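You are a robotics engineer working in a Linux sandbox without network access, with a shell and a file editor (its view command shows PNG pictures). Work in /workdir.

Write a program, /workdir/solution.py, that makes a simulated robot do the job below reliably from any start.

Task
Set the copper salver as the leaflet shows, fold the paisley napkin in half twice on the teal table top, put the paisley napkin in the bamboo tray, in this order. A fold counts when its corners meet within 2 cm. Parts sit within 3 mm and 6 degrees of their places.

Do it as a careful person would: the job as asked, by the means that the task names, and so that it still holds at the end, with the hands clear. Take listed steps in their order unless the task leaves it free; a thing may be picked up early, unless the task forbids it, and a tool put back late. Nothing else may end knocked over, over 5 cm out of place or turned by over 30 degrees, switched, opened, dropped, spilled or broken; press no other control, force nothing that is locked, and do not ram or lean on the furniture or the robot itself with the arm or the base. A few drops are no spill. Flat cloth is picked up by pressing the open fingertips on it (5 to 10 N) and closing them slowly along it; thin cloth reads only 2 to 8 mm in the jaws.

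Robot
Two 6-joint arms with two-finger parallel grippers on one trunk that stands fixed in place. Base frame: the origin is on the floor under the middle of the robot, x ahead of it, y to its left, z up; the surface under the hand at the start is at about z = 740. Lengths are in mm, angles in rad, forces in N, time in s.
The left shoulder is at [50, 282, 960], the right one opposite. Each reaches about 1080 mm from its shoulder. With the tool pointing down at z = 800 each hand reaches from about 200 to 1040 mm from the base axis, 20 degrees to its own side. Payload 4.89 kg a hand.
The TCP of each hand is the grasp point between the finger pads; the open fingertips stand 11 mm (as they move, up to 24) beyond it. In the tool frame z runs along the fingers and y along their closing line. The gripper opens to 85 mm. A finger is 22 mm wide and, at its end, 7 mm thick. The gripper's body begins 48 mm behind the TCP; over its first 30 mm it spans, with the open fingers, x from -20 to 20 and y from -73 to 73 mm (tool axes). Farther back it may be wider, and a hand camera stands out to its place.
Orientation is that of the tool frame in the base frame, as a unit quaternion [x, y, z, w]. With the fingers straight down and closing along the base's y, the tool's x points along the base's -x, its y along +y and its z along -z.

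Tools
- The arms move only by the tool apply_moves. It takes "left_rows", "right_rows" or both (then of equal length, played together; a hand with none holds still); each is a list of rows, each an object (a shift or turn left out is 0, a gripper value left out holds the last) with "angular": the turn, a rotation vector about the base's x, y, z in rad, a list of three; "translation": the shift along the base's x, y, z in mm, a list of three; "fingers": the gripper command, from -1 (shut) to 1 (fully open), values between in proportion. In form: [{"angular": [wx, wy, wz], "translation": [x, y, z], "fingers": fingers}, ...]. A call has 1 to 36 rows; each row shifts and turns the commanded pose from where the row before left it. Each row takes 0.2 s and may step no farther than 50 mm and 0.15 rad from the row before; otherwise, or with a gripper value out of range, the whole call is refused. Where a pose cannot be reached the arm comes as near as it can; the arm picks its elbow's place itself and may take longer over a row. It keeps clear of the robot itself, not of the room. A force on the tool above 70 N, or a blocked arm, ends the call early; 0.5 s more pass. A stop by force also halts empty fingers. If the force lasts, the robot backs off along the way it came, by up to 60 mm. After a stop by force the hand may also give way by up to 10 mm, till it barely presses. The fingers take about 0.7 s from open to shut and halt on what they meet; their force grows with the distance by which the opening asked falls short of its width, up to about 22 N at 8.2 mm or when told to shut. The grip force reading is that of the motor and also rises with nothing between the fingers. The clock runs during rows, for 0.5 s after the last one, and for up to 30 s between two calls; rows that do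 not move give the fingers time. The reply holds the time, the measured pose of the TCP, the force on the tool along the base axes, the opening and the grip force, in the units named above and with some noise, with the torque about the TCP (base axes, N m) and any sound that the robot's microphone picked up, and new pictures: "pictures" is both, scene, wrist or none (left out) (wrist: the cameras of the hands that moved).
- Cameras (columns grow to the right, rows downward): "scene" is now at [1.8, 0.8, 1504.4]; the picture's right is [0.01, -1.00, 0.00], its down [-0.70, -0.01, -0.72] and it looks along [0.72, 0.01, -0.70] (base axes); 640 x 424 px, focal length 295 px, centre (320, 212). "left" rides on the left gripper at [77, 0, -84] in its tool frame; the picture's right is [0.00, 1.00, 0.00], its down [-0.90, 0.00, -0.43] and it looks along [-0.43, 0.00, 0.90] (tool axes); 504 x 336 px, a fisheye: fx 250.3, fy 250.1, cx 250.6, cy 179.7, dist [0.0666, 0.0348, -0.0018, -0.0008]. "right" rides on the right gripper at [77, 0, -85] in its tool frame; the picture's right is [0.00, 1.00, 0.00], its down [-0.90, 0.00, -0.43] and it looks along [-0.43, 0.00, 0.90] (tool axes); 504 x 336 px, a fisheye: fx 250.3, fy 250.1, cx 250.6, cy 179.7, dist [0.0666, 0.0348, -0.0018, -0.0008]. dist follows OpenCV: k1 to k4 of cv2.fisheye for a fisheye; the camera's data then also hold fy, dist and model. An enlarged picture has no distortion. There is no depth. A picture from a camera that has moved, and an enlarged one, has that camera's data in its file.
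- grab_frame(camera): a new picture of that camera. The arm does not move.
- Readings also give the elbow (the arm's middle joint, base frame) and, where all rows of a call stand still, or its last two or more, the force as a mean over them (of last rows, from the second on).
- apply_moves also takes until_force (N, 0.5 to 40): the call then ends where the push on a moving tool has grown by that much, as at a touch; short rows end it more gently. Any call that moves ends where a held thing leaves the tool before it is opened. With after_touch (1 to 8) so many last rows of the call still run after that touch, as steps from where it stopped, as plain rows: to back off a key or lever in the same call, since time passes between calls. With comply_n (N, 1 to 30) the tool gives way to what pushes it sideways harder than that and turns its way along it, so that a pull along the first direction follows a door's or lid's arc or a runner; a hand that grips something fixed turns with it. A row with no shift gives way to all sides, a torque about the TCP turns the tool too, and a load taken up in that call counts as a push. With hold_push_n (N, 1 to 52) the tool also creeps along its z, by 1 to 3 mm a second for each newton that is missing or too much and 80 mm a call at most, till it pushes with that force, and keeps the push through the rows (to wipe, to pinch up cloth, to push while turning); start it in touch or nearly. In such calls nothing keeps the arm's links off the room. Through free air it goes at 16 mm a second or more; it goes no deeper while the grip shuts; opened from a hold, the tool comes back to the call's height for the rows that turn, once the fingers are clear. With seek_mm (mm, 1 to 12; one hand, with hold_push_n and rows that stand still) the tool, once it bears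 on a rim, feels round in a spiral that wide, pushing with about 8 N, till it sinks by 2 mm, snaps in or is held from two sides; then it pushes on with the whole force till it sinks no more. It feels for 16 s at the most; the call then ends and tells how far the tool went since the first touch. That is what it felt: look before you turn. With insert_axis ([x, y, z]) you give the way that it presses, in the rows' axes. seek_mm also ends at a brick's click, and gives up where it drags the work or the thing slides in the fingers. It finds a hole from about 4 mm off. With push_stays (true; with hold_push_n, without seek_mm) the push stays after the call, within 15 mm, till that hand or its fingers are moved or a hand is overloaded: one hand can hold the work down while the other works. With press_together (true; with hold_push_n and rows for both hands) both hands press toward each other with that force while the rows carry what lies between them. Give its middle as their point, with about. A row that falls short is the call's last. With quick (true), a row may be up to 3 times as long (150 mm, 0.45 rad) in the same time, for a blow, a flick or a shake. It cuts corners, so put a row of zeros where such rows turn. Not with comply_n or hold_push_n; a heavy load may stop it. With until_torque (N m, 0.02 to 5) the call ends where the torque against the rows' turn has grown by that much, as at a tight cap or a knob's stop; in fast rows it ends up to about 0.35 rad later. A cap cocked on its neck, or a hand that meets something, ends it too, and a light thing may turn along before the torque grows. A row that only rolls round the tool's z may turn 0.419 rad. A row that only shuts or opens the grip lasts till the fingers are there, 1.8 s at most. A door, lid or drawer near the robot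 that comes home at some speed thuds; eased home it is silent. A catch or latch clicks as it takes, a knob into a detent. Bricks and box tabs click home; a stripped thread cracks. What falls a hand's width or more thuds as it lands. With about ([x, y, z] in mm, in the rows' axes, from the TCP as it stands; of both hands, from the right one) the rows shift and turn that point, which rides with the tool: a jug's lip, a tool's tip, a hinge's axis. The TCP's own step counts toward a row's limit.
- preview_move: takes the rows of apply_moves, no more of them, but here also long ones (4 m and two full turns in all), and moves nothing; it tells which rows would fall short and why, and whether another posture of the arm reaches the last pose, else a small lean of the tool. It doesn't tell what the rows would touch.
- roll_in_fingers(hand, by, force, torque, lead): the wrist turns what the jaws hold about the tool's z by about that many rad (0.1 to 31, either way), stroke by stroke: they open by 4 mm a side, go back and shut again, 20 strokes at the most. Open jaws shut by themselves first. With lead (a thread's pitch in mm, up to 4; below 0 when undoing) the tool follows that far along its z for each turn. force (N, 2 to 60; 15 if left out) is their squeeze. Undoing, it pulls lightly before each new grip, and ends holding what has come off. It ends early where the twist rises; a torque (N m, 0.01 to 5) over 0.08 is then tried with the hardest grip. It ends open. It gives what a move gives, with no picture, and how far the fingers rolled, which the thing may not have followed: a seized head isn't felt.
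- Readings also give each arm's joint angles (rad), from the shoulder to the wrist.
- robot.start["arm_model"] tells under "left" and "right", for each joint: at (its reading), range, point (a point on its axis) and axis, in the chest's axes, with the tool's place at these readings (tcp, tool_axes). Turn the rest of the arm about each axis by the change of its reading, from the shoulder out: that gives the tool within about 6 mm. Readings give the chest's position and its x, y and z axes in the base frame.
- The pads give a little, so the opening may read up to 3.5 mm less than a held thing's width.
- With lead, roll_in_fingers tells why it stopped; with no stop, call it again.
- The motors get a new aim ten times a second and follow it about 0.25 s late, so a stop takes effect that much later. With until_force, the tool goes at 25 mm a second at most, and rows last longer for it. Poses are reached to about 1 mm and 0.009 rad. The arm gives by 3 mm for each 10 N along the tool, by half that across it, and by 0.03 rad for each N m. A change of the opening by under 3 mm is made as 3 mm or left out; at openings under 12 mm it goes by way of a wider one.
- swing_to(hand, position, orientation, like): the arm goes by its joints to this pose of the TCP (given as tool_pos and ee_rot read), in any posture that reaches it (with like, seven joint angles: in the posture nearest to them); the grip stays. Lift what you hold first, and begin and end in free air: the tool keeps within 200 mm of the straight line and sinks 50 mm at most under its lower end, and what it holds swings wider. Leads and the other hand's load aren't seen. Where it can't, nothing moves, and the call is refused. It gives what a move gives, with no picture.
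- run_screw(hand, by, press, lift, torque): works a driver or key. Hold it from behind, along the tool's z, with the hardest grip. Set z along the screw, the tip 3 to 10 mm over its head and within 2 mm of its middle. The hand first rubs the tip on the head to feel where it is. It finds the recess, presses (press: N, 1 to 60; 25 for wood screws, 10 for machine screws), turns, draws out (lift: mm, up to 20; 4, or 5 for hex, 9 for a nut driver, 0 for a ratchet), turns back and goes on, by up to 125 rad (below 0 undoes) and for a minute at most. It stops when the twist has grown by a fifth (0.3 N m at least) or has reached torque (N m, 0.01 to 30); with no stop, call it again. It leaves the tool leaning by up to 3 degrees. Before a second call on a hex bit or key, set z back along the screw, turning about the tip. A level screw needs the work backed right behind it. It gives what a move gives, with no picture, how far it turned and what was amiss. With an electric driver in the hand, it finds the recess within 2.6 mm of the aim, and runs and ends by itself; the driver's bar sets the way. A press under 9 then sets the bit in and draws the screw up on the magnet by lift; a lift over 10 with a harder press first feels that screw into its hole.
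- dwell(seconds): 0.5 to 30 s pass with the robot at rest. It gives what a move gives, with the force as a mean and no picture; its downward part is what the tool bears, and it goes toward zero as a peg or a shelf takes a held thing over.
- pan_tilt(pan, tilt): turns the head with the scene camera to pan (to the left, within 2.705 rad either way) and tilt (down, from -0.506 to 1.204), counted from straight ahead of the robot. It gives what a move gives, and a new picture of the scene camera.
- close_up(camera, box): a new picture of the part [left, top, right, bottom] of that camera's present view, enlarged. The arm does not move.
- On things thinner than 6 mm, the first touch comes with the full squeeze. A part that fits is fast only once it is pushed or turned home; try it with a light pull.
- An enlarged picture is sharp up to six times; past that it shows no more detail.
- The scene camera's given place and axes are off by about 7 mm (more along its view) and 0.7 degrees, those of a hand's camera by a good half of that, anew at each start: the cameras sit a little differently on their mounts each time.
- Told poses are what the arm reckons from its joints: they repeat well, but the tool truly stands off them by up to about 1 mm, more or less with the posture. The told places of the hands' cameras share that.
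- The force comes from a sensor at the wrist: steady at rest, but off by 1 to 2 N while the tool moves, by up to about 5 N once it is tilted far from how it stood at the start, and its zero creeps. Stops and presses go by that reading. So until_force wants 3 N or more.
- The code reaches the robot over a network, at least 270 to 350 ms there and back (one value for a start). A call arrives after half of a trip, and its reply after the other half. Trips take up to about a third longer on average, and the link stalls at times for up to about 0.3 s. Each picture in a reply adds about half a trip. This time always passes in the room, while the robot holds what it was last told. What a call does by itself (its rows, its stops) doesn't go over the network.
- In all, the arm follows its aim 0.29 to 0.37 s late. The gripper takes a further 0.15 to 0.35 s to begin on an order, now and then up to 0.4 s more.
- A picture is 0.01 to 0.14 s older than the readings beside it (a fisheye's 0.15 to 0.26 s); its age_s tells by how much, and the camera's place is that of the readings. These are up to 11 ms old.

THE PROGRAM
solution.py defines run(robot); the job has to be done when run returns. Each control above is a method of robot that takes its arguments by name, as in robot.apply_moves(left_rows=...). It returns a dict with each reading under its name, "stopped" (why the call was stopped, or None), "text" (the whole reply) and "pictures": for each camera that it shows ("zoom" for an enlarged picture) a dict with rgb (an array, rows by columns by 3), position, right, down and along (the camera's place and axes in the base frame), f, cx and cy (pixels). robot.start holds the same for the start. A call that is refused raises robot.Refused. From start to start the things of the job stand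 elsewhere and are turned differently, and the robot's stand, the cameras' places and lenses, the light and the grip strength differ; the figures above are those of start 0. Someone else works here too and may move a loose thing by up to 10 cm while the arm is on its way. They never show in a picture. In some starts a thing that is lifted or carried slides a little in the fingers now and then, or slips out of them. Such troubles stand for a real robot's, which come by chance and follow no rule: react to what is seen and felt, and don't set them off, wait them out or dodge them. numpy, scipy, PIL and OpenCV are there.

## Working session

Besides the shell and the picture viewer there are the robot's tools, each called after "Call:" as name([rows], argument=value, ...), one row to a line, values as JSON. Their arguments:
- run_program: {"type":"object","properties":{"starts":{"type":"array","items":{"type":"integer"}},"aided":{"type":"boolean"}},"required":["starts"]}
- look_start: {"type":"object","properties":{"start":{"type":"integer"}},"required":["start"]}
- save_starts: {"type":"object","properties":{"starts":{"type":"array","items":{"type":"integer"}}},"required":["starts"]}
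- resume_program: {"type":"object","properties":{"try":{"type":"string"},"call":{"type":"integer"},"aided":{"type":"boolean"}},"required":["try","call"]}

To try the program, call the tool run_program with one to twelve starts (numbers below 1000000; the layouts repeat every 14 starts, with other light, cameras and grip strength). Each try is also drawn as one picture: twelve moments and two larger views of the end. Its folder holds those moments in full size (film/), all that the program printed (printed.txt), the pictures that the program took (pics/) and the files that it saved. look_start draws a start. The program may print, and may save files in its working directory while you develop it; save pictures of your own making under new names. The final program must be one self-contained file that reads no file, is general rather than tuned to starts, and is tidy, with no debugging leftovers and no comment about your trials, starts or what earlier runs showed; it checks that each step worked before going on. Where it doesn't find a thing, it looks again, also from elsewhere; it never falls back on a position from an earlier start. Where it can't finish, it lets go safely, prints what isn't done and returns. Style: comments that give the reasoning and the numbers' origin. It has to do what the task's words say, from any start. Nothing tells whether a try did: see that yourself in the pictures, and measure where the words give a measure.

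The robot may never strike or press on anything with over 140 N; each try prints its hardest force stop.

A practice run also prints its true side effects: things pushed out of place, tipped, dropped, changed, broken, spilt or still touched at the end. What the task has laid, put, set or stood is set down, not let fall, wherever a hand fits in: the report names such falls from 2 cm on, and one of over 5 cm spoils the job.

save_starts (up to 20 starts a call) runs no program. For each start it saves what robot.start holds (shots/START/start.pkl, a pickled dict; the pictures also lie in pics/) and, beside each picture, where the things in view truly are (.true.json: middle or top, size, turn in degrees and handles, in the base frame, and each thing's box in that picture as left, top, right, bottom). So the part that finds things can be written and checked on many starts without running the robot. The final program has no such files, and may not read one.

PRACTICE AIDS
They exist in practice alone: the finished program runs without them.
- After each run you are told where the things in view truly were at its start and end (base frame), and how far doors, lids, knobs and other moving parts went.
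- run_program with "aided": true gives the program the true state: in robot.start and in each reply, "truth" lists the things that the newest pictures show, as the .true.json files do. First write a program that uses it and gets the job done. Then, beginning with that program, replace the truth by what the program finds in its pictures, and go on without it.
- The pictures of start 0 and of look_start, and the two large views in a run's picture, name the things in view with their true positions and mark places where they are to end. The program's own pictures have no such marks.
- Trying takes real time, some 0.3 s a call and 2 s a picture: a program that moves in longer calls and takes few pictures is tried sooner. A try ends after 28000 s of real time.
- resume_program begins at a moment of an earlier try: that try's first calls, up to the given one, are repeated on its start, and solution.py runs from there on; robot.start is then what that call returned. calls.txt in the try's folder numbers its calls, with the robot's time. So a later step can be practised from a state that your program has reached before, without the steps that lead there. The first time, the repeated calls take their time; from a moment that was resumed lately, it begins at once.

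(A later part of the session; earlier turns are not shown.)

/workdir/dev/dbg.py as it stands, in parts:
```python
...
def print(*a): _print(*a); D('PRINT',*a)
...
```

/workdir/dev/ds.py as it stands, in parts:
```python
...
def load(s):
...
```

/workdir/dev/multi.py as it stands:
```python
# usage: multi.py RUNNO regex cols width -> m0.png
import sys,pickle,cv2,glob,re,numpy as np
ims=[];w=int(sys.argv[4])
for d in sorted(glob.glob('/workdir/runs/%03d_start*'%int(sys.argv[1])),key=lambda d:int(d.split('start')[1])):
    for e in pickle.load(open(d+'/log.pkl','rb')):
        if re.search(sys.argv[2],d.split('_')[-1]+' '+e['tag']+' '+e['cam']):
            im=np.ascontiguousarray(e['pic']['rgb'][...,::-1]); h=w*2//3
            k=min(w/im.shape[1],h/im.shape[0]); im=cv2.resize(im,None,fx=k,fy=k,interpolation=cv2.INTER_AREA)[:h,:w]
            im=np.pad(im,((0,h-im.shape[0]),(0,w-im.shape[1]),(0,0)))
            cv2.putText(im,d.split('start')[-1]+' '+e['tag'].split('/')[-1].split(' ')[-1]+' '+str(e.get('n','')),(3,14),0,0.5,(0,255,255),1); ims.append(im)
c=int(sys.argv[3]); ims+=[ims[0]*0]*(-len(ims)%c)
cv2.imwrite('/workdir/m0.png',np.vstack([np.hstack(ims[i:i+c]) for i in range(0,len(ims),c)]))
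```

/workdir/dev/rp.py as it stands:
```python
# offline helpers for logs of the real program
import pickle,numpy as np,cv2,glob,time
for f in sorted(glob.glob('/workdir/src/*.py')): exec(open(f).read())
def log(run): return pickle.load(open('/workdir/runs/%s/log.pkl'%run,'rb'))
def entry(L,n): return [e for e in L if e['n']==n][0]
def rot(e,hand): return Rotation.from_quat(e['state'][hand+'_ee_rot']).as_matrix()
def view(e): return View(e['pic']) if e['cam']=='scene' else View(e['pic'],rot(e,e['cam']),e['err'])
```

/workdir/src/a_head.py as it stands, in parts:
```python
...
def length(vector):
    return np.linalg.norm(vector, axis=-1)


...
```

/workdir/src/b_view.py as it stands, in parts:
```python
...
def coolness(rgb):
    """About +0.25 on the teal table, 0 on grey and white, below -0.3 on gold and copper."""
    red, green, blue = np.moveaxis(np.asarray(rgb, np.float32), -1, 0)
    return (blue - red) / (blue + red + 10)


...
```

```bash
cd /workdir; cat runs/023_start*/dbg.txt | cut -c1-220
```

```text
variant 0 {'lay': 'hang'}
  dragged [ 1.31 -0.69 24.6 ] [ 2.  -0.4  6.3] [ 1.11 -0.62 24.9 ] [2.2 0.7 6.5]
# over [[565, -4, 734], [567, -347, 730], [905, -355, 741], [906, -11, 741]] top 742. open 1. d03 341 d12 338 max 489
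  widths [2.0, 2.5]
# f1up [[602, -3, 908], [601, -347, 908], [797, -356, 741], [798, -12, 741]] top 908. open 0.62 d03 258 d12 258 max 436
  held [1.7, 1.7] tips [771.3 -28.3] [ 770.7 -340.1]
# fold1 [[809, -18, 741], [804, -358, 743], [803, -357, 741], [789, -14, 741]] top 758. open 0.52 d03 20 d12 2 max 344
  dragged [ 0.7   0.85 12.1 ] [-0.5  1.1  6.4]
# turned [[596, -96, 741], [934, -114, 743], [934, -116, 741], [592, -115, 741]] top 759. open 0.52 d03 19 d12 3 max 342
  dragged [ 1.6  -0.35 12.  ] [2.5 0.3 8.2]
# over2 [[576, -93, 738], [915, -107, 743], [914, -108, 741], [571, -113, 740]] top 758. open 0.52 d03 21 d12 2 max 344
  widths [2.8, 2.8]
# f2up [[602, -93, 898], [802, -96, 743], [801, -98, 741], [602, -115, 903]] top 903. open 0.32 d03 23 d12 3 max 257
  held [2.0, 2.0] tips [ 774.6 -112.1] [ 775.  -244.2]
# fold2 [[791, -82, 745], [797, -91, 743], [796, -93, 741], [795, -108, 745]] top 771. open 0.28 d03 26 d12 3 max 26
  dragged [ 1.4  0.4 12.7] [3.  0.4 8.1]
# over3 [[733, -81, 745], [739, -90, 743], [738, -92, 741], [732, -108, 745]] top 767. open 0.28 d03 27 d12 3 max 27
  widths [12.0]
# carry [[654, -127, 741], [645, -137, 741], [611, -111, 792], [677, -113, 811]] top 961. open 0.11 d03 75 d12 67 max 81
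held 12.
# end [[916, -407, 746], [935, -413, 746], [933, -465, 748], [934, -450, 773]] top 802. open 0.22 d03 54 d12 52 max 60
variant 10 {'lay': 'hang', 'dy': -30}
  dragged [ 0.21  0.93 24.8 ] [1.7 0.  6.4] [ 0.51 -0.27 25.  ] [1.7 0.  6.5]
# over [[614, 199, 732], [617, -144, 729], [955, -151, 741], [954, 193, 741]] top 743. open 1. d03 340 d12 338 max 489
  widths [1.9, 2.2]
# f1up [[653, 194, 907], [651, -142, 908], [845, -153, 741], [848, 191, 741]] top 908. open 0.63 d03 256 d12 256 max 430
  held [1.5, 1.5] tips [820.5 174.7] [ 817.8 -136.7]
# fold1 [[855, 189, 741], [852, -152, 743], [847, -153, 741], [845, 187, 741]] top 758. open 0.51 d03 10 d12 5 max 342
  dragged [ 1.7   1.55 12.  ] [-0.3  1.5  8.8]
# turned [[637, 71, 740], [977, 70, 743], [979, 65, 741], [638, 60, 741]] top 759. open 0.52 d03 11 d12 6 max 342
  dragged [ 2.    0.55 12.  ] [ 2.4 -0.7  7.8]
# over2 [[619, 73, 737], [961, 73, 743], [963, 68, 741], [621, 63, 737]] top 758. open 0.52 d03 10 d12 6 max 344
  widths [2.2, 3.3]
# f2up [[655, 72, 904], [851, 82, 743], [853, 77, 741], [654, 59, 904]] top 904. open 0.32 d03 13 d12 6 max 258
  held [1.9, 1.9] tips [824.8  63.6] [824.8 -68.6]
# fold2 [[845, 90, 744], [848, 88, 743], [850, 82, 741], [845, 71, 745]] top 773. open 0.27 d03 19 d12 7 max 19
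  dragged [ 1.4   0.45 13.1 ] [2.7 0.9 8.3]
# over3 [[782, 92, 744], [785, 90, 743], [787, 85, 741], [781, 73, 745]] top 775. open 0.28 d03 19 d12 6 max 19
  widths [12.6]
# carry [[717, 56, 741], [707, 50, 741], [667, 79, 794], [734, 69, 812]] top 962. open 0.1 d03 74 d12 72 max 78
held 11.8
# end [[960, -216, 746], [958, -223, 747], [979, -250, 756], [982, -262, 766]] top 791. open 0.22 d03 55 d12 35 max 55
variant 5 {}
  dragged [ 1.21  0.89 25.  ] [ 2.  -0.1  6.2] [ 1.61  0.48 25.4 ] [ 2.4 -0.3  7.1]
# over [[565, 85, 733], [567, -258, 730], [906, -265, 741], [906, 79, 741]] top 742. open 1. d03 341 d12 339 max 489
  widths [2.4, 2.0]
# f1up [[602, 86, 908], [602, -257, 906], [801, -262, 741], [798, 82, 741]] top 908. open 0.64 d03 258 d12 259 max 434
  held [1.6, 1.6] tips [771.   65.9] [ 773.2 -246.1]
# fold1 [[805, 81, 741], [805, -259, 744], [804, -261, 741], [792, 81, 741]] top 758. open 0.52 d03 13 d12 4 max 342
  dragged [ 0.7 -0.1 12.6] [-0.6 -0.7  7.6]
# turned [[595, 5, 741], [934, -25, 743], [936, -27, 741], [594, -7, 741]] top 759. open 0.53 d03 12 d12 3 max 343
  dragged [ 1.5 -0.3 12.4] [ 3.8 -0.4  9.6]
# over2 [[573, 0, 739], [913, -13, 744], [916, -14, 741], [572, -12, 739]] top 758. open 0.52 d03 12 d12 4 max 344
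  widths [2.0, 3.6]
# f2up [[606, 1, 898], [811, -10, 744], [814, -12, 741], [605, -12, 899]] top 899. open 0.33 d03 13 d12 5 max 262
  held [2.0, 2.0] tips [785.5 -26.7] [ 785.7 -158.7]
TROUBLE the right hand ended 6 mm off its aim
# fold2 [[809, -2, 744], [806, -8, 743], [808, -10, 741], [806, -16, 747]] top 761. open 0.27 d03 15 d12 3 max 15
  dragged [ 1.6  0.2 13.2] [3.  0.  7.8]
# over3 [[741, -2, 744], [737, -8, 743], [739, -10, 741], [733, -16, 747]] top 761. open 0.27 d03 16 d12 3 max 16
  widths [2.8]
# carry [[678, -191, 744], [684, -193, 743], [685, -190, 741], [694, -200, 745]] top 851. open 0.17 d03 18 d12 4 max 18
held 2.4
# end [[691, -339, 749], [696, -342, 747], [698, -342, 746], [703, -353, 751]] top 767. open 0.27 d03 19 d12 2 max 19
variant 6 {'H3': 90}
  dragged [ 1.21 -0.16 24.9 ] [1.8 1.7 5.9] [-0.39 -0.57 24.6 ] [1.4 0.1 4.9]
# over [[565, 102, 733], [566, -241, 729], [905, -249, 741], [905, 95, 741]] top 743. open 1. d03 340 d12 339 max 489
  widths [2.0, 1.6]
# f1up [[602, 100, 905], [601, -240, 908], [800, -248, 741], [799, 96, 741]] top 908. open 0.64 d03 256 d12 260 max 433
  held [1.6, 1.6] tips [772.5  80. ] [ 773.1 -231.7]
# fold1 [[808, 92, 741], [807, -247, 743], [802, -248, 741], [792, 94, 741]] top 758. open 0.52 d03 16 d12 5 max 342
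  dragged [ 1.1   1.45 11.7 ] [-0.4  0.7  8.4]
# turned [[595, 13, 741], [933, -3, 743], [934, -8, 741], [594, -2, 741]] top 759. open 0.52 d03 15 d12 5 max 340
  dragged [ 1.4  -0.15 11.8 ] [ 2.1 -1.1  8. ]
# over2 [[572, 13, 736], [912, 5, 743], [913, 0, 741], [571, -3, 739]] top 758. open 0.52 d03 16 d12 5 max 342
  widths [2.0, 2.4]
# f2up [[603, 14, 905], [804, 22, 743], [805, 17, 741], [604, -4, 903]] top 905. open 0.32 d03 18 d12 5 max 260
  held [2.0, 1.6] tips [777.6   2.6] [ 778.3 -128. ]
# fold2 [[799, 29, 744], [806, 22, 743], [806, 17, 741], [799, -1, 745]] top 764. open 0.27 d03 30 d12 5 max 30
  dragged [ 1.2   0.05 13.  ] [ 2.7 -0.3  7.7]
# over3 [[735, 29, 744], [742, 23, 743], [742, 18, 741], [733, -1, 744]] top 768. open 0.28 d03 30 d12 5 max 30
  widths [2.4]
# carry [[748, -221, 743], [755, -218, 742], [760, -217, 741], [776, -224, 744]] top 872. open 0.16 d03 28 d12 5 max 28
held 2.4
# end [[772, -366, 749], [781, -363, 747], [785, -363, 746], [801, -373, 749]] top 772. open 0.28 d03 30 d12 4 max 30
```

```bash
cd /workdir; sed -n 108,165p src/e_tea.py; python3 dev/multi.py 23 '(start5|start6) ' 6 300 ; python3 -c "
import pickle
L=pickle.load(open('runs/023_start5/log.pkl','rb'))
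for e in L: print(e['n'],e['tag'],e['cam'],e['pic']['rgb'].shape)
t=[t for e in L for t in (e['truth'] or []) if t['name'] in('paisley napkin',)]
print(t[0]); print(t[-1])
"; ls runs/023_start5 runs/023_start5/film
```

```text
                    self.loose.append(Part(kind, place, UP, find_handle(view, place, UP) if kind is HOLDER else None))
            if not any(self.missing(wanted, kind) for kind in KINDS):
                return
        for kind in KINDS:          # what is still missing may lean on something
            found = [one for view in views for one in round_things([view], kind, low, high, 1.5)
                     ] if self.missing(wanted, kind) else []
            tried = []
            for _, place, _ in sorted(found, key=lambda one: -one[0]):
                if self.missing(wanted, kind) and len(tried) < 4 and self.is_free(place) \
                        and all(length(place - other) > 25 for other in tried):
                    tried.append(place)
                    part = self.examine(kind, place)
                    self.loose += [part] if part and self.is_free(part.place) else []

    def missing(self, wanted, kind):
        return sum(part.kind is kind for part in self.loose) < wanted[kind]

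    def is_free(self, place):
        """Two rims cannot be nearer than 50 mm, unless one part sits on the other."""
        return all(length((place - part.place)[:2]) > 44 for part in self.others(None))

    def examine(self, kind, guess):
        """The full pose of a part near a guess, from two sides; None if it is not there."""
        views = []
        for offset in ((-15, 0), (-50, 60), (-50, -60)):
            self.watch_from(guess[:2] + offset, max(225, guess[2] - TABLE + 170))
            views.append(self.rig.look_closely(TEA, guess, 75))
        circles = round_things(views[:1], kind, guess[:2] - 60, guess[:2] + 60, 1.5)
        starts = [views[0].point(views[0].pixel(place), guess[2]) for _, place, _ in circles[:2]] or [guess]
        fits = [fit_leaning(kind, views[1:], start, 6) for start in starts]
        # Upright on the table, on the salver's floor or in its seat is far likelier than leaning.
        for height in {0, 4, kind.seat}:
            for start in starts:
                start = views[0].point(views[0].pixel(start), TABLE + height + kind.rim)
                score, part = fit_standing(kind, views[1:], start, 6)
                fits.append((score + 0.03, part))
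        score, part = max(fits, key=lambda one: one[0])
        if score < CHECK + 0.03 or not any(looks_like(kind, view, part.place, part.axis) for view in views):
            return None
        if kind is HOLDER:
            handles = [find_handle(view, part.place, part.axis) for view in views]
            part.handle = next((one for one in handles if one is not None), None)
        return part

    # -- planning

    def clearance(self, places, rotations, width, obstacles):
        """The least gap between the gripper and its surroundings in each pose; -99 out of reach."""
        points = places[..., None, :] + gripper_points(width) @ np.swapaxes(rotations, -1, -2)
        level, under = gaps(points, obstacles)
        room = np.maximum(level, -under).min((-1, -2))
        floor = TABLE + 12 * (self.salver.distance(points[..., :2]) < 3)
        room = np.minimum(room, 5 * (points[..., 2] - floor).min(-1))
        room = np.minimum(room, (self.leaflet + 0.25 * (points[..., 2] - TABLE) - points[..., 0]).min(-1))
        return np.where(reachable(TEA, places, rotations) & reachable(TEA, places + 75 * UP, rotations), room, -99)

    def plan_grip(self, part, goal):
        """The tool's orientations for taking a part and for setting it down at the goal.
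5 5 snap over scene (424, 640, 3)
8 8 fold/scoop pre left (336, 504, 3)
9 9 fold/scoop pre right (336, 504, 3)
12 12 fold/snap f1up scene (424, 640, 3)
13 13 fold f1up left (336, 504, 3)
14 14 fold f1up right (336, 504, 3)
19 19 snap fold1 scene (424, 640, 3)
24 24 snap turned scene (424, 640, 3)
30 30 snap over2 scene (424, 640, 3)
33 33 fold/scoop pre left (336, 504, 3)
34 34 fold/scoop pre right (336, 504, 3)
37 37 fold/snap f2up scene (424, 640, 3)
38 38 fold f2up left (336, 504, 3)
39 39 fold f2up right (336, 504, 3)
44 44 snap fold2 scene (424, 640, 3)
46 46 top_view top2 right (336, 504, 3)
51 51 snap over3 scene (424, 640, 3)
54 54 scoop pre right (336, 504, 3)
57 57 snap carry scene (424, 640, 3)
62 62 top_view top3 right (336, 504, 3)
64 64 snap end scene (424, 640, 3)
65 65 hide scene (424, 640, 3)
{'name': 'paisley napkin', 'centre': [740.0, -93.0, 740.0], 'corners': [[906.0, 79.0, 741.0], [565.0, 85.0, 733.0], [567.0, -258.0, 730.0], [906.0, -265.0, 741.0]], 'top_z': 742.0, 'own_corners': [[565.0, 85.0, 733.0], [567.0, -258.0, 730.0], [906.0, -265.0, 741.0], [906.0, 79.0, 741.0]], 'lies_open': 1.0}
{'name': 'paisley napkin', 'centre': [784.0, -417.0, 748.0], 'corners': [[864.0, -322.0, 746.0], [691.0, -339.0, 749.0], [713.0, -513.0, 748.0], [874.0, -490.0, 751.0]], 'top_z': 767.0, 'own_corners': [[691.0, -339.0, 749.0], [696.0, -342.0, 747.0], [698.0, -342.0, 746.0], [703.0, -353.0, 751.0]], 'lies_open': 0.27}
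runs/023_start5:
calls.txt
dbg.txt
film
film.png
log.pkl
pics
printed.txt
solution.py

runs/023_start5/film:
00_0s.png
01_12s.png
02_23s.png
03_43s.png
04_57s.png
05_70s.png
06_87s.png
07_98s.png
08_114s.png
09_142s.png
10_158s.png
11_165s.png
```

View /workdir/m0.png

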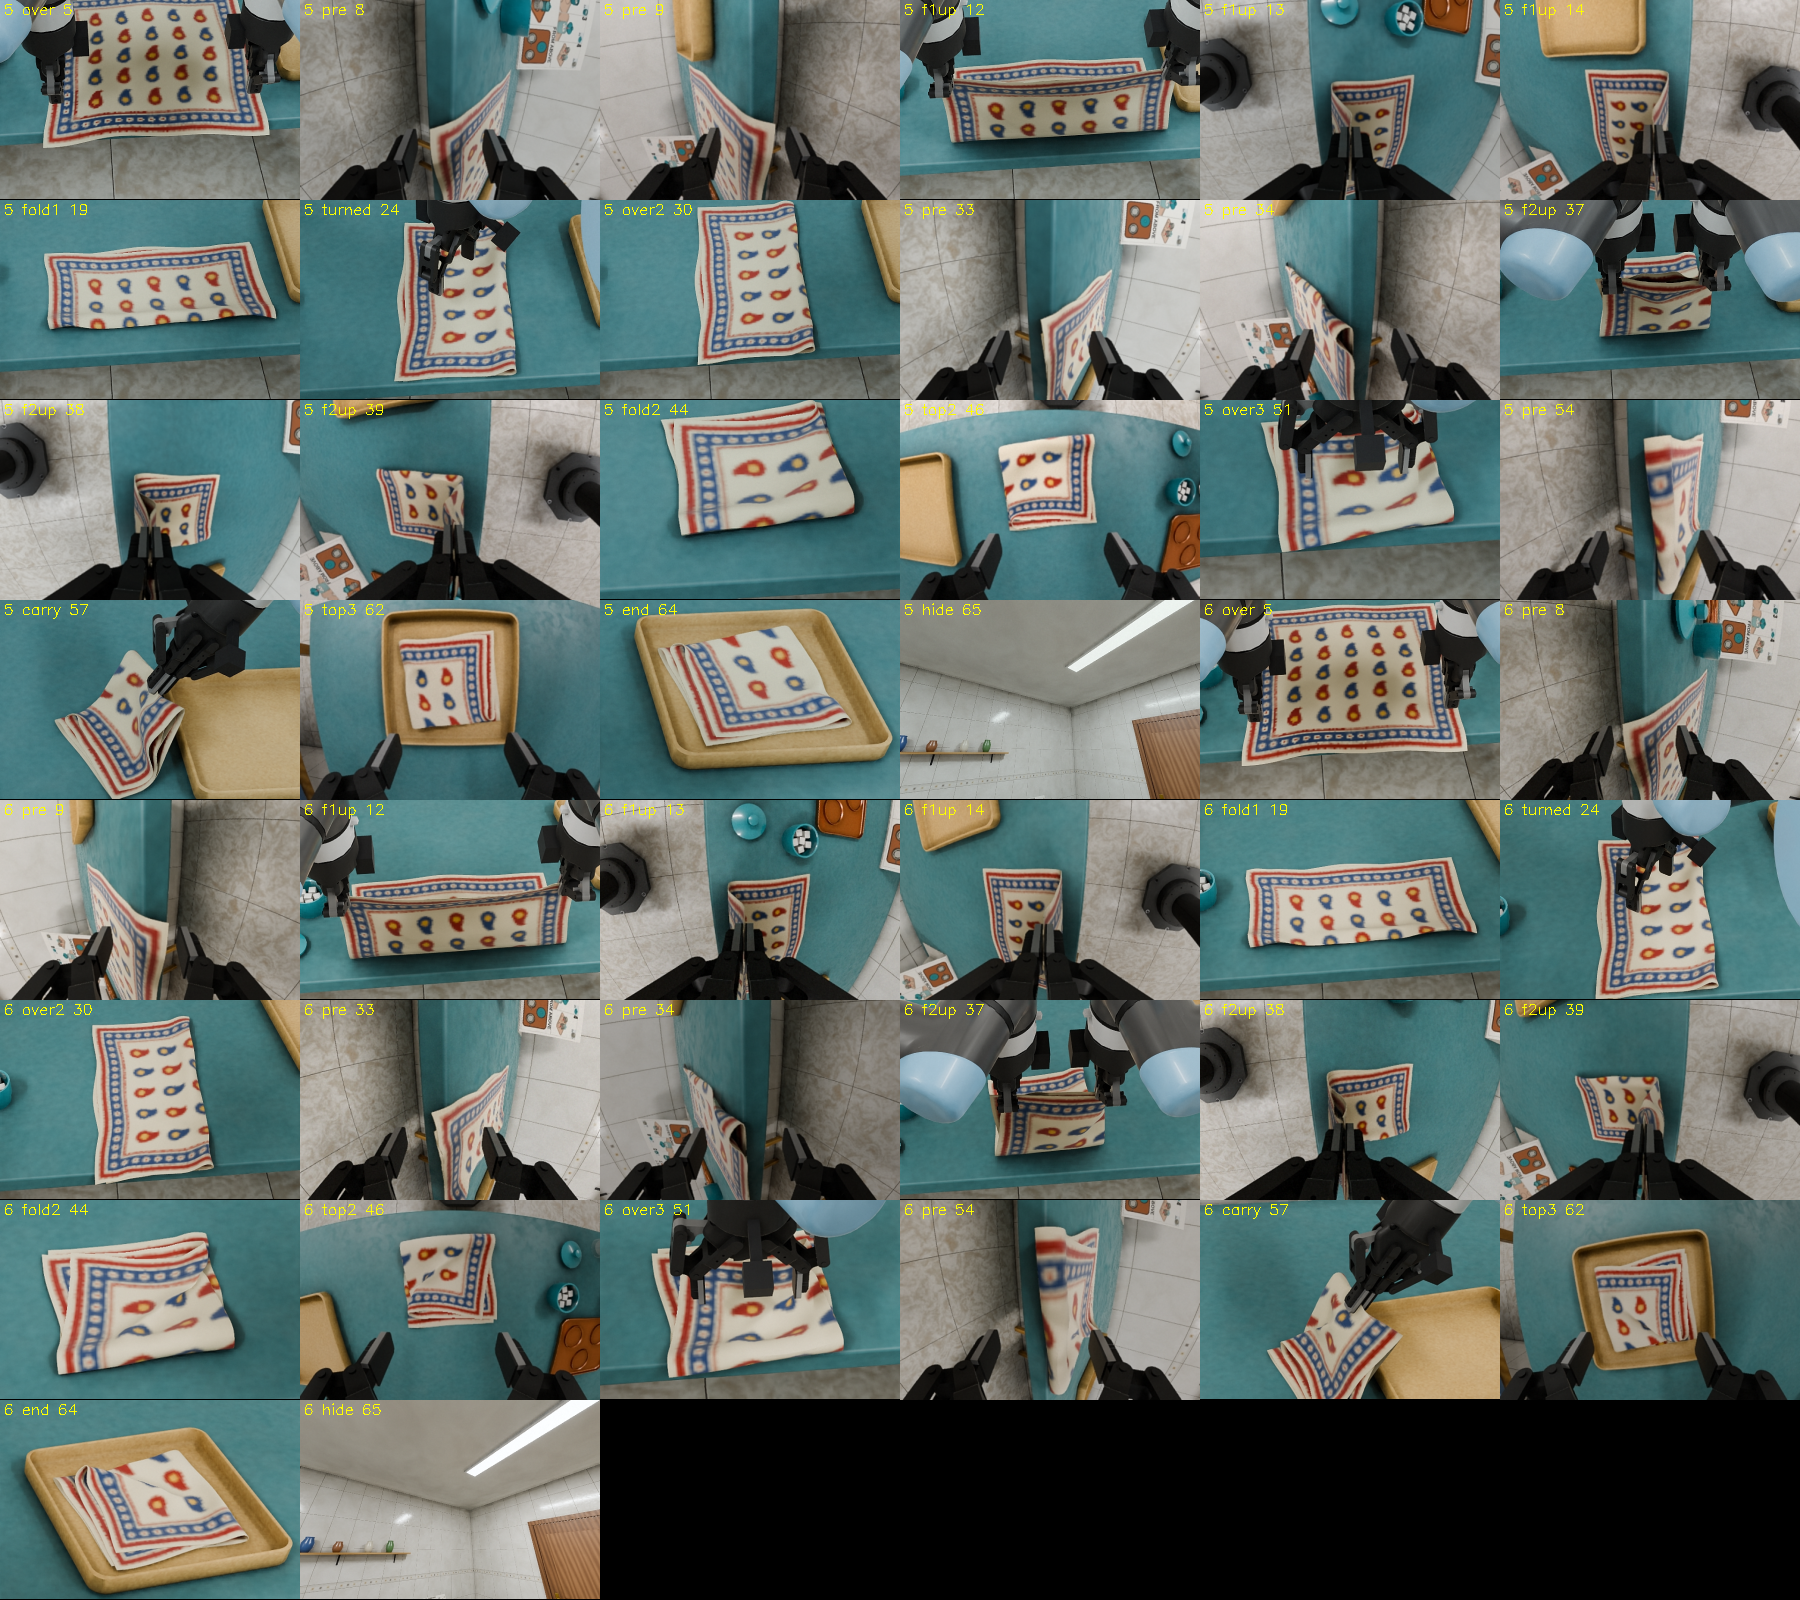

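```bash
cd /workdir
ls shots | head -30; cat > /tmp/s1.py <<'E'
exec(open('/workdir/dev/rp.py').read())
import json,os
np.set_printoptions(precision=2,suppress=True,linewidth=200)
for s in range(14):
    f=glob.glob('shots/%d/**/*scene*.true.json'%s,recursive=True)[0]; T=json.load(open(f)); T=T if isinstance(T,list) else T.get('things',T)
    tr={t['name']:t for t in T}
    C=np.array(tr['paisley napkin']['own_corners']); e=tr['teal table top']['top'][0]-365; B=tr['guest basket']; ty=np.radians((B['yaw']+45)%90-45); S=tr['copper salver']
    tl=B['top'][1]+122.5*(np.cos(ty)+abs(np.sin(ty)))
    print(s,'edge',e,'near',C[:2,0]-e,'napy',C[:,1].mean(),'tray',np.array(B['top'][:2])-[e,0],int(np.degrees(ty)),'gapR %.0f'%(C[:,1].mean()-172-tl),'gapL %.0f'%(S['centre'][1]-95-C[:,1].mean()-172),'size',length(C-np.roll(C,1,0)).round())
E
python3 /tmp/s1.py
```

```text
0
1
10
11
12
13
2
3
4
5
6
7
8
9
0 edge 598.0 near [53. 60.] napy -175.25 tray [ 268. -507.] 1 gapR 35 gapL 88 size [342. 343. 342. 344.]
1 edge 598.0 near [28. 54.] napy -174.75 tray [ 167. -528.] 11 gapR 38 gapL 88 size [340. 343. 342. 342.]
2 edge 598.0 near [46. 60.] napy -104.25 tray [ 313. -446.] -14 gapR 20 gapL 67 size [341. 344. 341. 343.]Traceback (most recent call last):
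  File "/tmp/s1.py", line 7, in <module>
    C=np.array(tr['paisley napkin']['own_corners']); e=tr['teal table top']['top'][0]-365; B=tr['guest basket']; ty=np.radians((B['yaw']+45)%90-45); S=tr['copper salver']
                                                                                                                                                       ~~^^^^^^^^^^^^^^^^^
KeyError: 'copper salver'
```

```bash
cd /workdir; cat > /tmp/s2.py <<'E'
exec(open('/workdir/dev/rp.py').read())
import os
np.set_printoptions(precision=2,suppress=True,linewidth=200)
for d in sorted(glob.glob('runs/020_start*')+glob.glob('runs/023_start*')):
    L=log(os.path.basename(d))
    es=[e for e in L if ('calibrate' in e['tag'] or 'top' in e['tag']) and e['cam']!='scene']
    px=np.vstack([cv2.GaussianBlur(e['pic']['rgb'],(0,0),.7)[:230:3,::3].reshape(-1,3) for e in es]).astype(np.float32)
    c=coolness(px); r,g,b=px.T; red=(r-g)/(r+g+10)
    teal=(c>0.1)&(g>0.6*b+0.4*r); blue=(c>0.15)&~teal; st=red>0.25; br=px.mean(1)>np.percentile(px.mean(1),80); cream=br&(b>0.72*g)&~teal; bam=(b<0.72*g)&(g>0.7*r)
    print(d[5:],'teal',np.median(px[teal],0),np.percentile(c[teal],[2,50]),'blue',np.median(px[blue],0),'red',np.median(px[st],0),'cream',np.median(px[cream],0),'bam',np.median(px[bam],0))
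E
python3 /tmp/s2.py
```

```text
020_start1 teal [ 76. 125. 126.] [0.12 0.23] blue [48. 64. 88.] red [152.  65.  28.] cream [217. 201. 184.] bam [168. 126.  62.]
020_start10 teal [ 77. 122. 123.] [0.11 0.21] blue [ 60.  77. 109.] red [156.  71.  32.] cream [206. 193. 177.] bam [176. 134.  74.]
020_start11 teal [ 50. 103. 113.] [0.14 0.36] blue [44. 62. 85.] red [105.  52.  17.] cream [158. 165. 155.] bam [127. 103.  47.]
020_start12 teal [ 62. 110. 113.] [0.13 0.27] blue [48. 62. 84.] red [131.  64.  20.] cream [184. 177. 159.] bam [165. 130.  68.]
020_start13 teal [ 70. 112. 110.] [0.11 0.2 ] blue [47. 62. 84.] red [139.  59.  19.] cream [188. 177. 157.] bam [169. 130.  68.]
020_start2 teal [ 63. 107. 108.] [0.12 0.24] blue [43. 57. 79.] red [131.  58.  14.] cream [190. 179. 158.] bam [168. 130.  64.]
020_start3 teal [ 88. 134. 133.] [0.11 0.19] blue [ 64.  84. 116.] red [163.  75.  32.] cream [214. 203. 186.] bam [185. 149.  86.]
020_start4 teal [ 58. 101. 104.] [0.14 0.26] blue [41. 57. 79.] red [124.  55.  15.] cream [182. 172. 153.] bam [168. 130.  68.]
020_start5 teal [ 68. 118. 125.] [0.13 0.27] blue [50. 67. 94.] red [133.  62.  27.] cream [188. 179. 162.] bam [172. 137.  80.]
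020_start6 teal [ 70. 119. 121.] [0.12 0.25] blue [48. 67. 94.] red [142.  57.  28.] cream [197. 188. 176.] bam [160. 125.  65.]
020_start8 teal [ 63. 107. 111.] [0.12 0.25] blue [43. 56. 80.] red [126.  55.  17.] cream [184. 172. 153.] bam [160. 123.  66.]
020_start9 teal [40. 80. 84.] [0.15 0.32] blue [32. 44. 61.] red [92. 42. 12.] cream [142. 137. 121.] bam [136. 108.  60.]
023_start0 teal [ 84. 122. 124.] [0.1  0.18] blue [ 59.  73. 101.] red [159.  67.  36.] cream [191. 170. 157.] bam [181. 140.  91.]
023_start10 teal [ 80. 127. 134.] [0.12 0.23] blue [ 59.  74. 101.] red [147.  58.  30.] cream [185. 181. 174.] bam [164. 131.  76.]
023_start5 teal [ 83. 127. 132.] [0.11 0.21] blue [ 61.  80. 110.] red [154.  65.  38.] cream [208. 187. 172.] bam [159. 124.  75.]
023_start6 teal [ 70. 105. 105.] [0.11 0.19] blue [49. 64. 87.] red [128.  50.  23.] cream [165. 154. 141.] bam [140. 109.  62.]
```

```bash
cd /workdir; sed -i "s/; S=tr\['copper salver'\]/; S={'centre':np.array(tr['teal table top']['top'])+[-85,330,0]}/" /tmp/s1.py; python3 /tmp/s1.py; cat runs/023_start5/calls.txt | cut -c1-150 | sed -n '1,12p'; python3 - <<'E'
import json
T=json.load(open(__import__('glob').glob('/workdir/shots/0/**/*scene*.true.json',recursive=True)[0]))
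print(T if isinstance(T,list) else T)
E
```

```text
0 edge 598.0 near [53. 60.] napy -175.25 tray [ 268. -507.] 1 gapR 35 gapL 88 size [342. 343. 342. 344.]
1 edge 598.0 near [28. 54.] napy -174.75 tray [ 167. -528.] 11 gapR 38 gapL 88 size [340. 343. 342. 342.]
2 edge 598.0 near [46. 60.] napy -104.25 tray [ 313. -446.] -14 gapR 20 gapL 67 size [341. 344. 341. 343.]
3 edge 648.0 near [68. 90.] napy 25.5 tray [ 146. -310.] -3 gapR 35 gapL 88 size [341. 344. 341. 344.]
4 edge 598.0 near [78. 86.] napy -153.25 tray [ 295. -513.] -13 gapR 41 gapL 66 size [342. 343. 341. 344.]
5 edge 598.0 near [78. 92.] napy -83.25 tray [ 185. -419.] -1 gapR 39 gapL 96 size [341. 344. 341. 343.]
6 edge 598.0 near [ 8. 22.] napy -66.25 tray [ 277. -435.] 8 gapR 58 gapL 79 size [341. 343. 341. 344.]
7 edge 648.0 near [26. 34.] napy -168.25 tray [ 235. -508.] -3 gapR 39 gapL 81 size [341. 344. 341. 343.]
8 edge 598.0 near [66. 68.] napy -154.25 tray [ 273. -462.] 0 gapR 13 gapL 67 size [341. 344. 341. 343.]
9 edge 598.0 near [85. 72.] napy -171.0 tray [ 241. -517.] -4 gapR 43 gapL 84 size [342. 344. 342. 344.]
10 edge 648.0 near [57. 57.] napy 24.0 tray [ 265. -329.] 11 gapR 37 gapL 89 size [341. 343. 341. 343.]
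11 edge 598.0 near [32. 60.] napy -127.5 tray [ 193. -551.] -10 gapR 110 gapL 40 size [342. 343. 342. 343.]
12 edge 598.0 near [76. 85.] napy -161.5 tray [ 233. -522.] -20 gapR 31 gapL 74 size [342. 343. 342. 343.]
13 edge 648.0 near [63. 69.] napy -83.0 tray [ 282. -466.] -5 gapR 78 gapL 96 size [341. 343. 341. 343.]
1 5.1 s apply_moves
2 7.0 s apply_moves
3 11.6 s apply_moves
4 13.6 s apply_moves
5 13.9 s close_up
6 17.3 s apply_moves
7 19.5 s apply_moves
8 19.8 s grab_frame
9 20.2 s grab_frame
10 23.1 s apply_moves
11 27.5 s apply_moves
12 27.9 s close_up
{'time_s': 0.0, 'things': [{'name': 'glass holder', 'centre': [730.0, 412.0, 760.0], 'size': [71.0, 52.0, 40.0], 'yaw': 16.0, 'tilt': 0, 'foot_top_z': [740.0, 780.0], 'box': [197, 212, 214, 232]}, {'name': 'guest glass', 'centre': [853.0, 381.0, 780.0], 'size': [54.0, 51.0, 80.0], 'yaw': 100.0, 'tilt': 0, 'foot_top_z': [740.0, 820.0]}, {'name': 'glass holder', 'centre': [740.0, 170.0, 760.0], 'size': [71.0, 52.0, 40.0], 'yaw': 85.0, 'tilt': 0, 'foot_top_z': [740.0, 780.0], 'box': [264, 211, 284, 229]}, {'name': 'guest glass', 'centre': [657.0, 194.0, 780.0], 'size': [54.0, 51.0, 80.0], 'yaw': -88.0, 'tilt': 0, 'foot_top_z': [740.0, 820.0], 'box': [253, 219, 271, 246]}, {'name': 'sugar pot', 'centre': [726.0, 67.0, 760.0], 'size': [58.0, 58.0, 40.0], 'yaw': 111.0, 'tilt': 0, 'foot_top_z': [740.0, 780.0], 'box': [294, 213, 311, 232]}, {'name': 'sugar pot lid', 'centre': [628.0, 111.0, 755.0], 'size': [58.0, 58.0, 31.0], 'yaw': 106.0, 'tilt': 0, 'foot_top_z': [740.0, 771.0], 'box': [279, 239, 297, 253]}, {'name': 'paisley napkin', 'centre': [830.0, -179.0, 740.0], 'corners': [[993.0, -3.0, 741.0], [651.0, -4.0, 741.0], [658.0, -347.0, 741.0], [1000.0, -347.0, 741.0]], 'top_z': 742.0, 'own_corners': [[651.0, -4.0, 741.0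], [658.0, -347.0, 741.0], [1000.0, -347.0, 741.0], [993.0, -3.0, 741.0]], 'lies_open': 1.0, 'box': [322, 180, 422, 243]}, {'name': 'teal table top', 'top': [963.0, -150.0, 740.0], 'size': [1380.0, 730.0], 'yaw': -90.0}, {'name': 'guest basket', 'top': [866.0, -507.0, 745.0], 'size': [235.0, 235.0], 'yaw': -89.0}, {'name': 'copper salver', 'centre': [878.0, 180.0, 746.0], 'size': [190.0, 160.0, 12.0], 'yaw': -90.0, 'tilt': 0, 'foot_top_z': [740.0, 752.0], 'box': [249, 184, 301, 212]}]}
```

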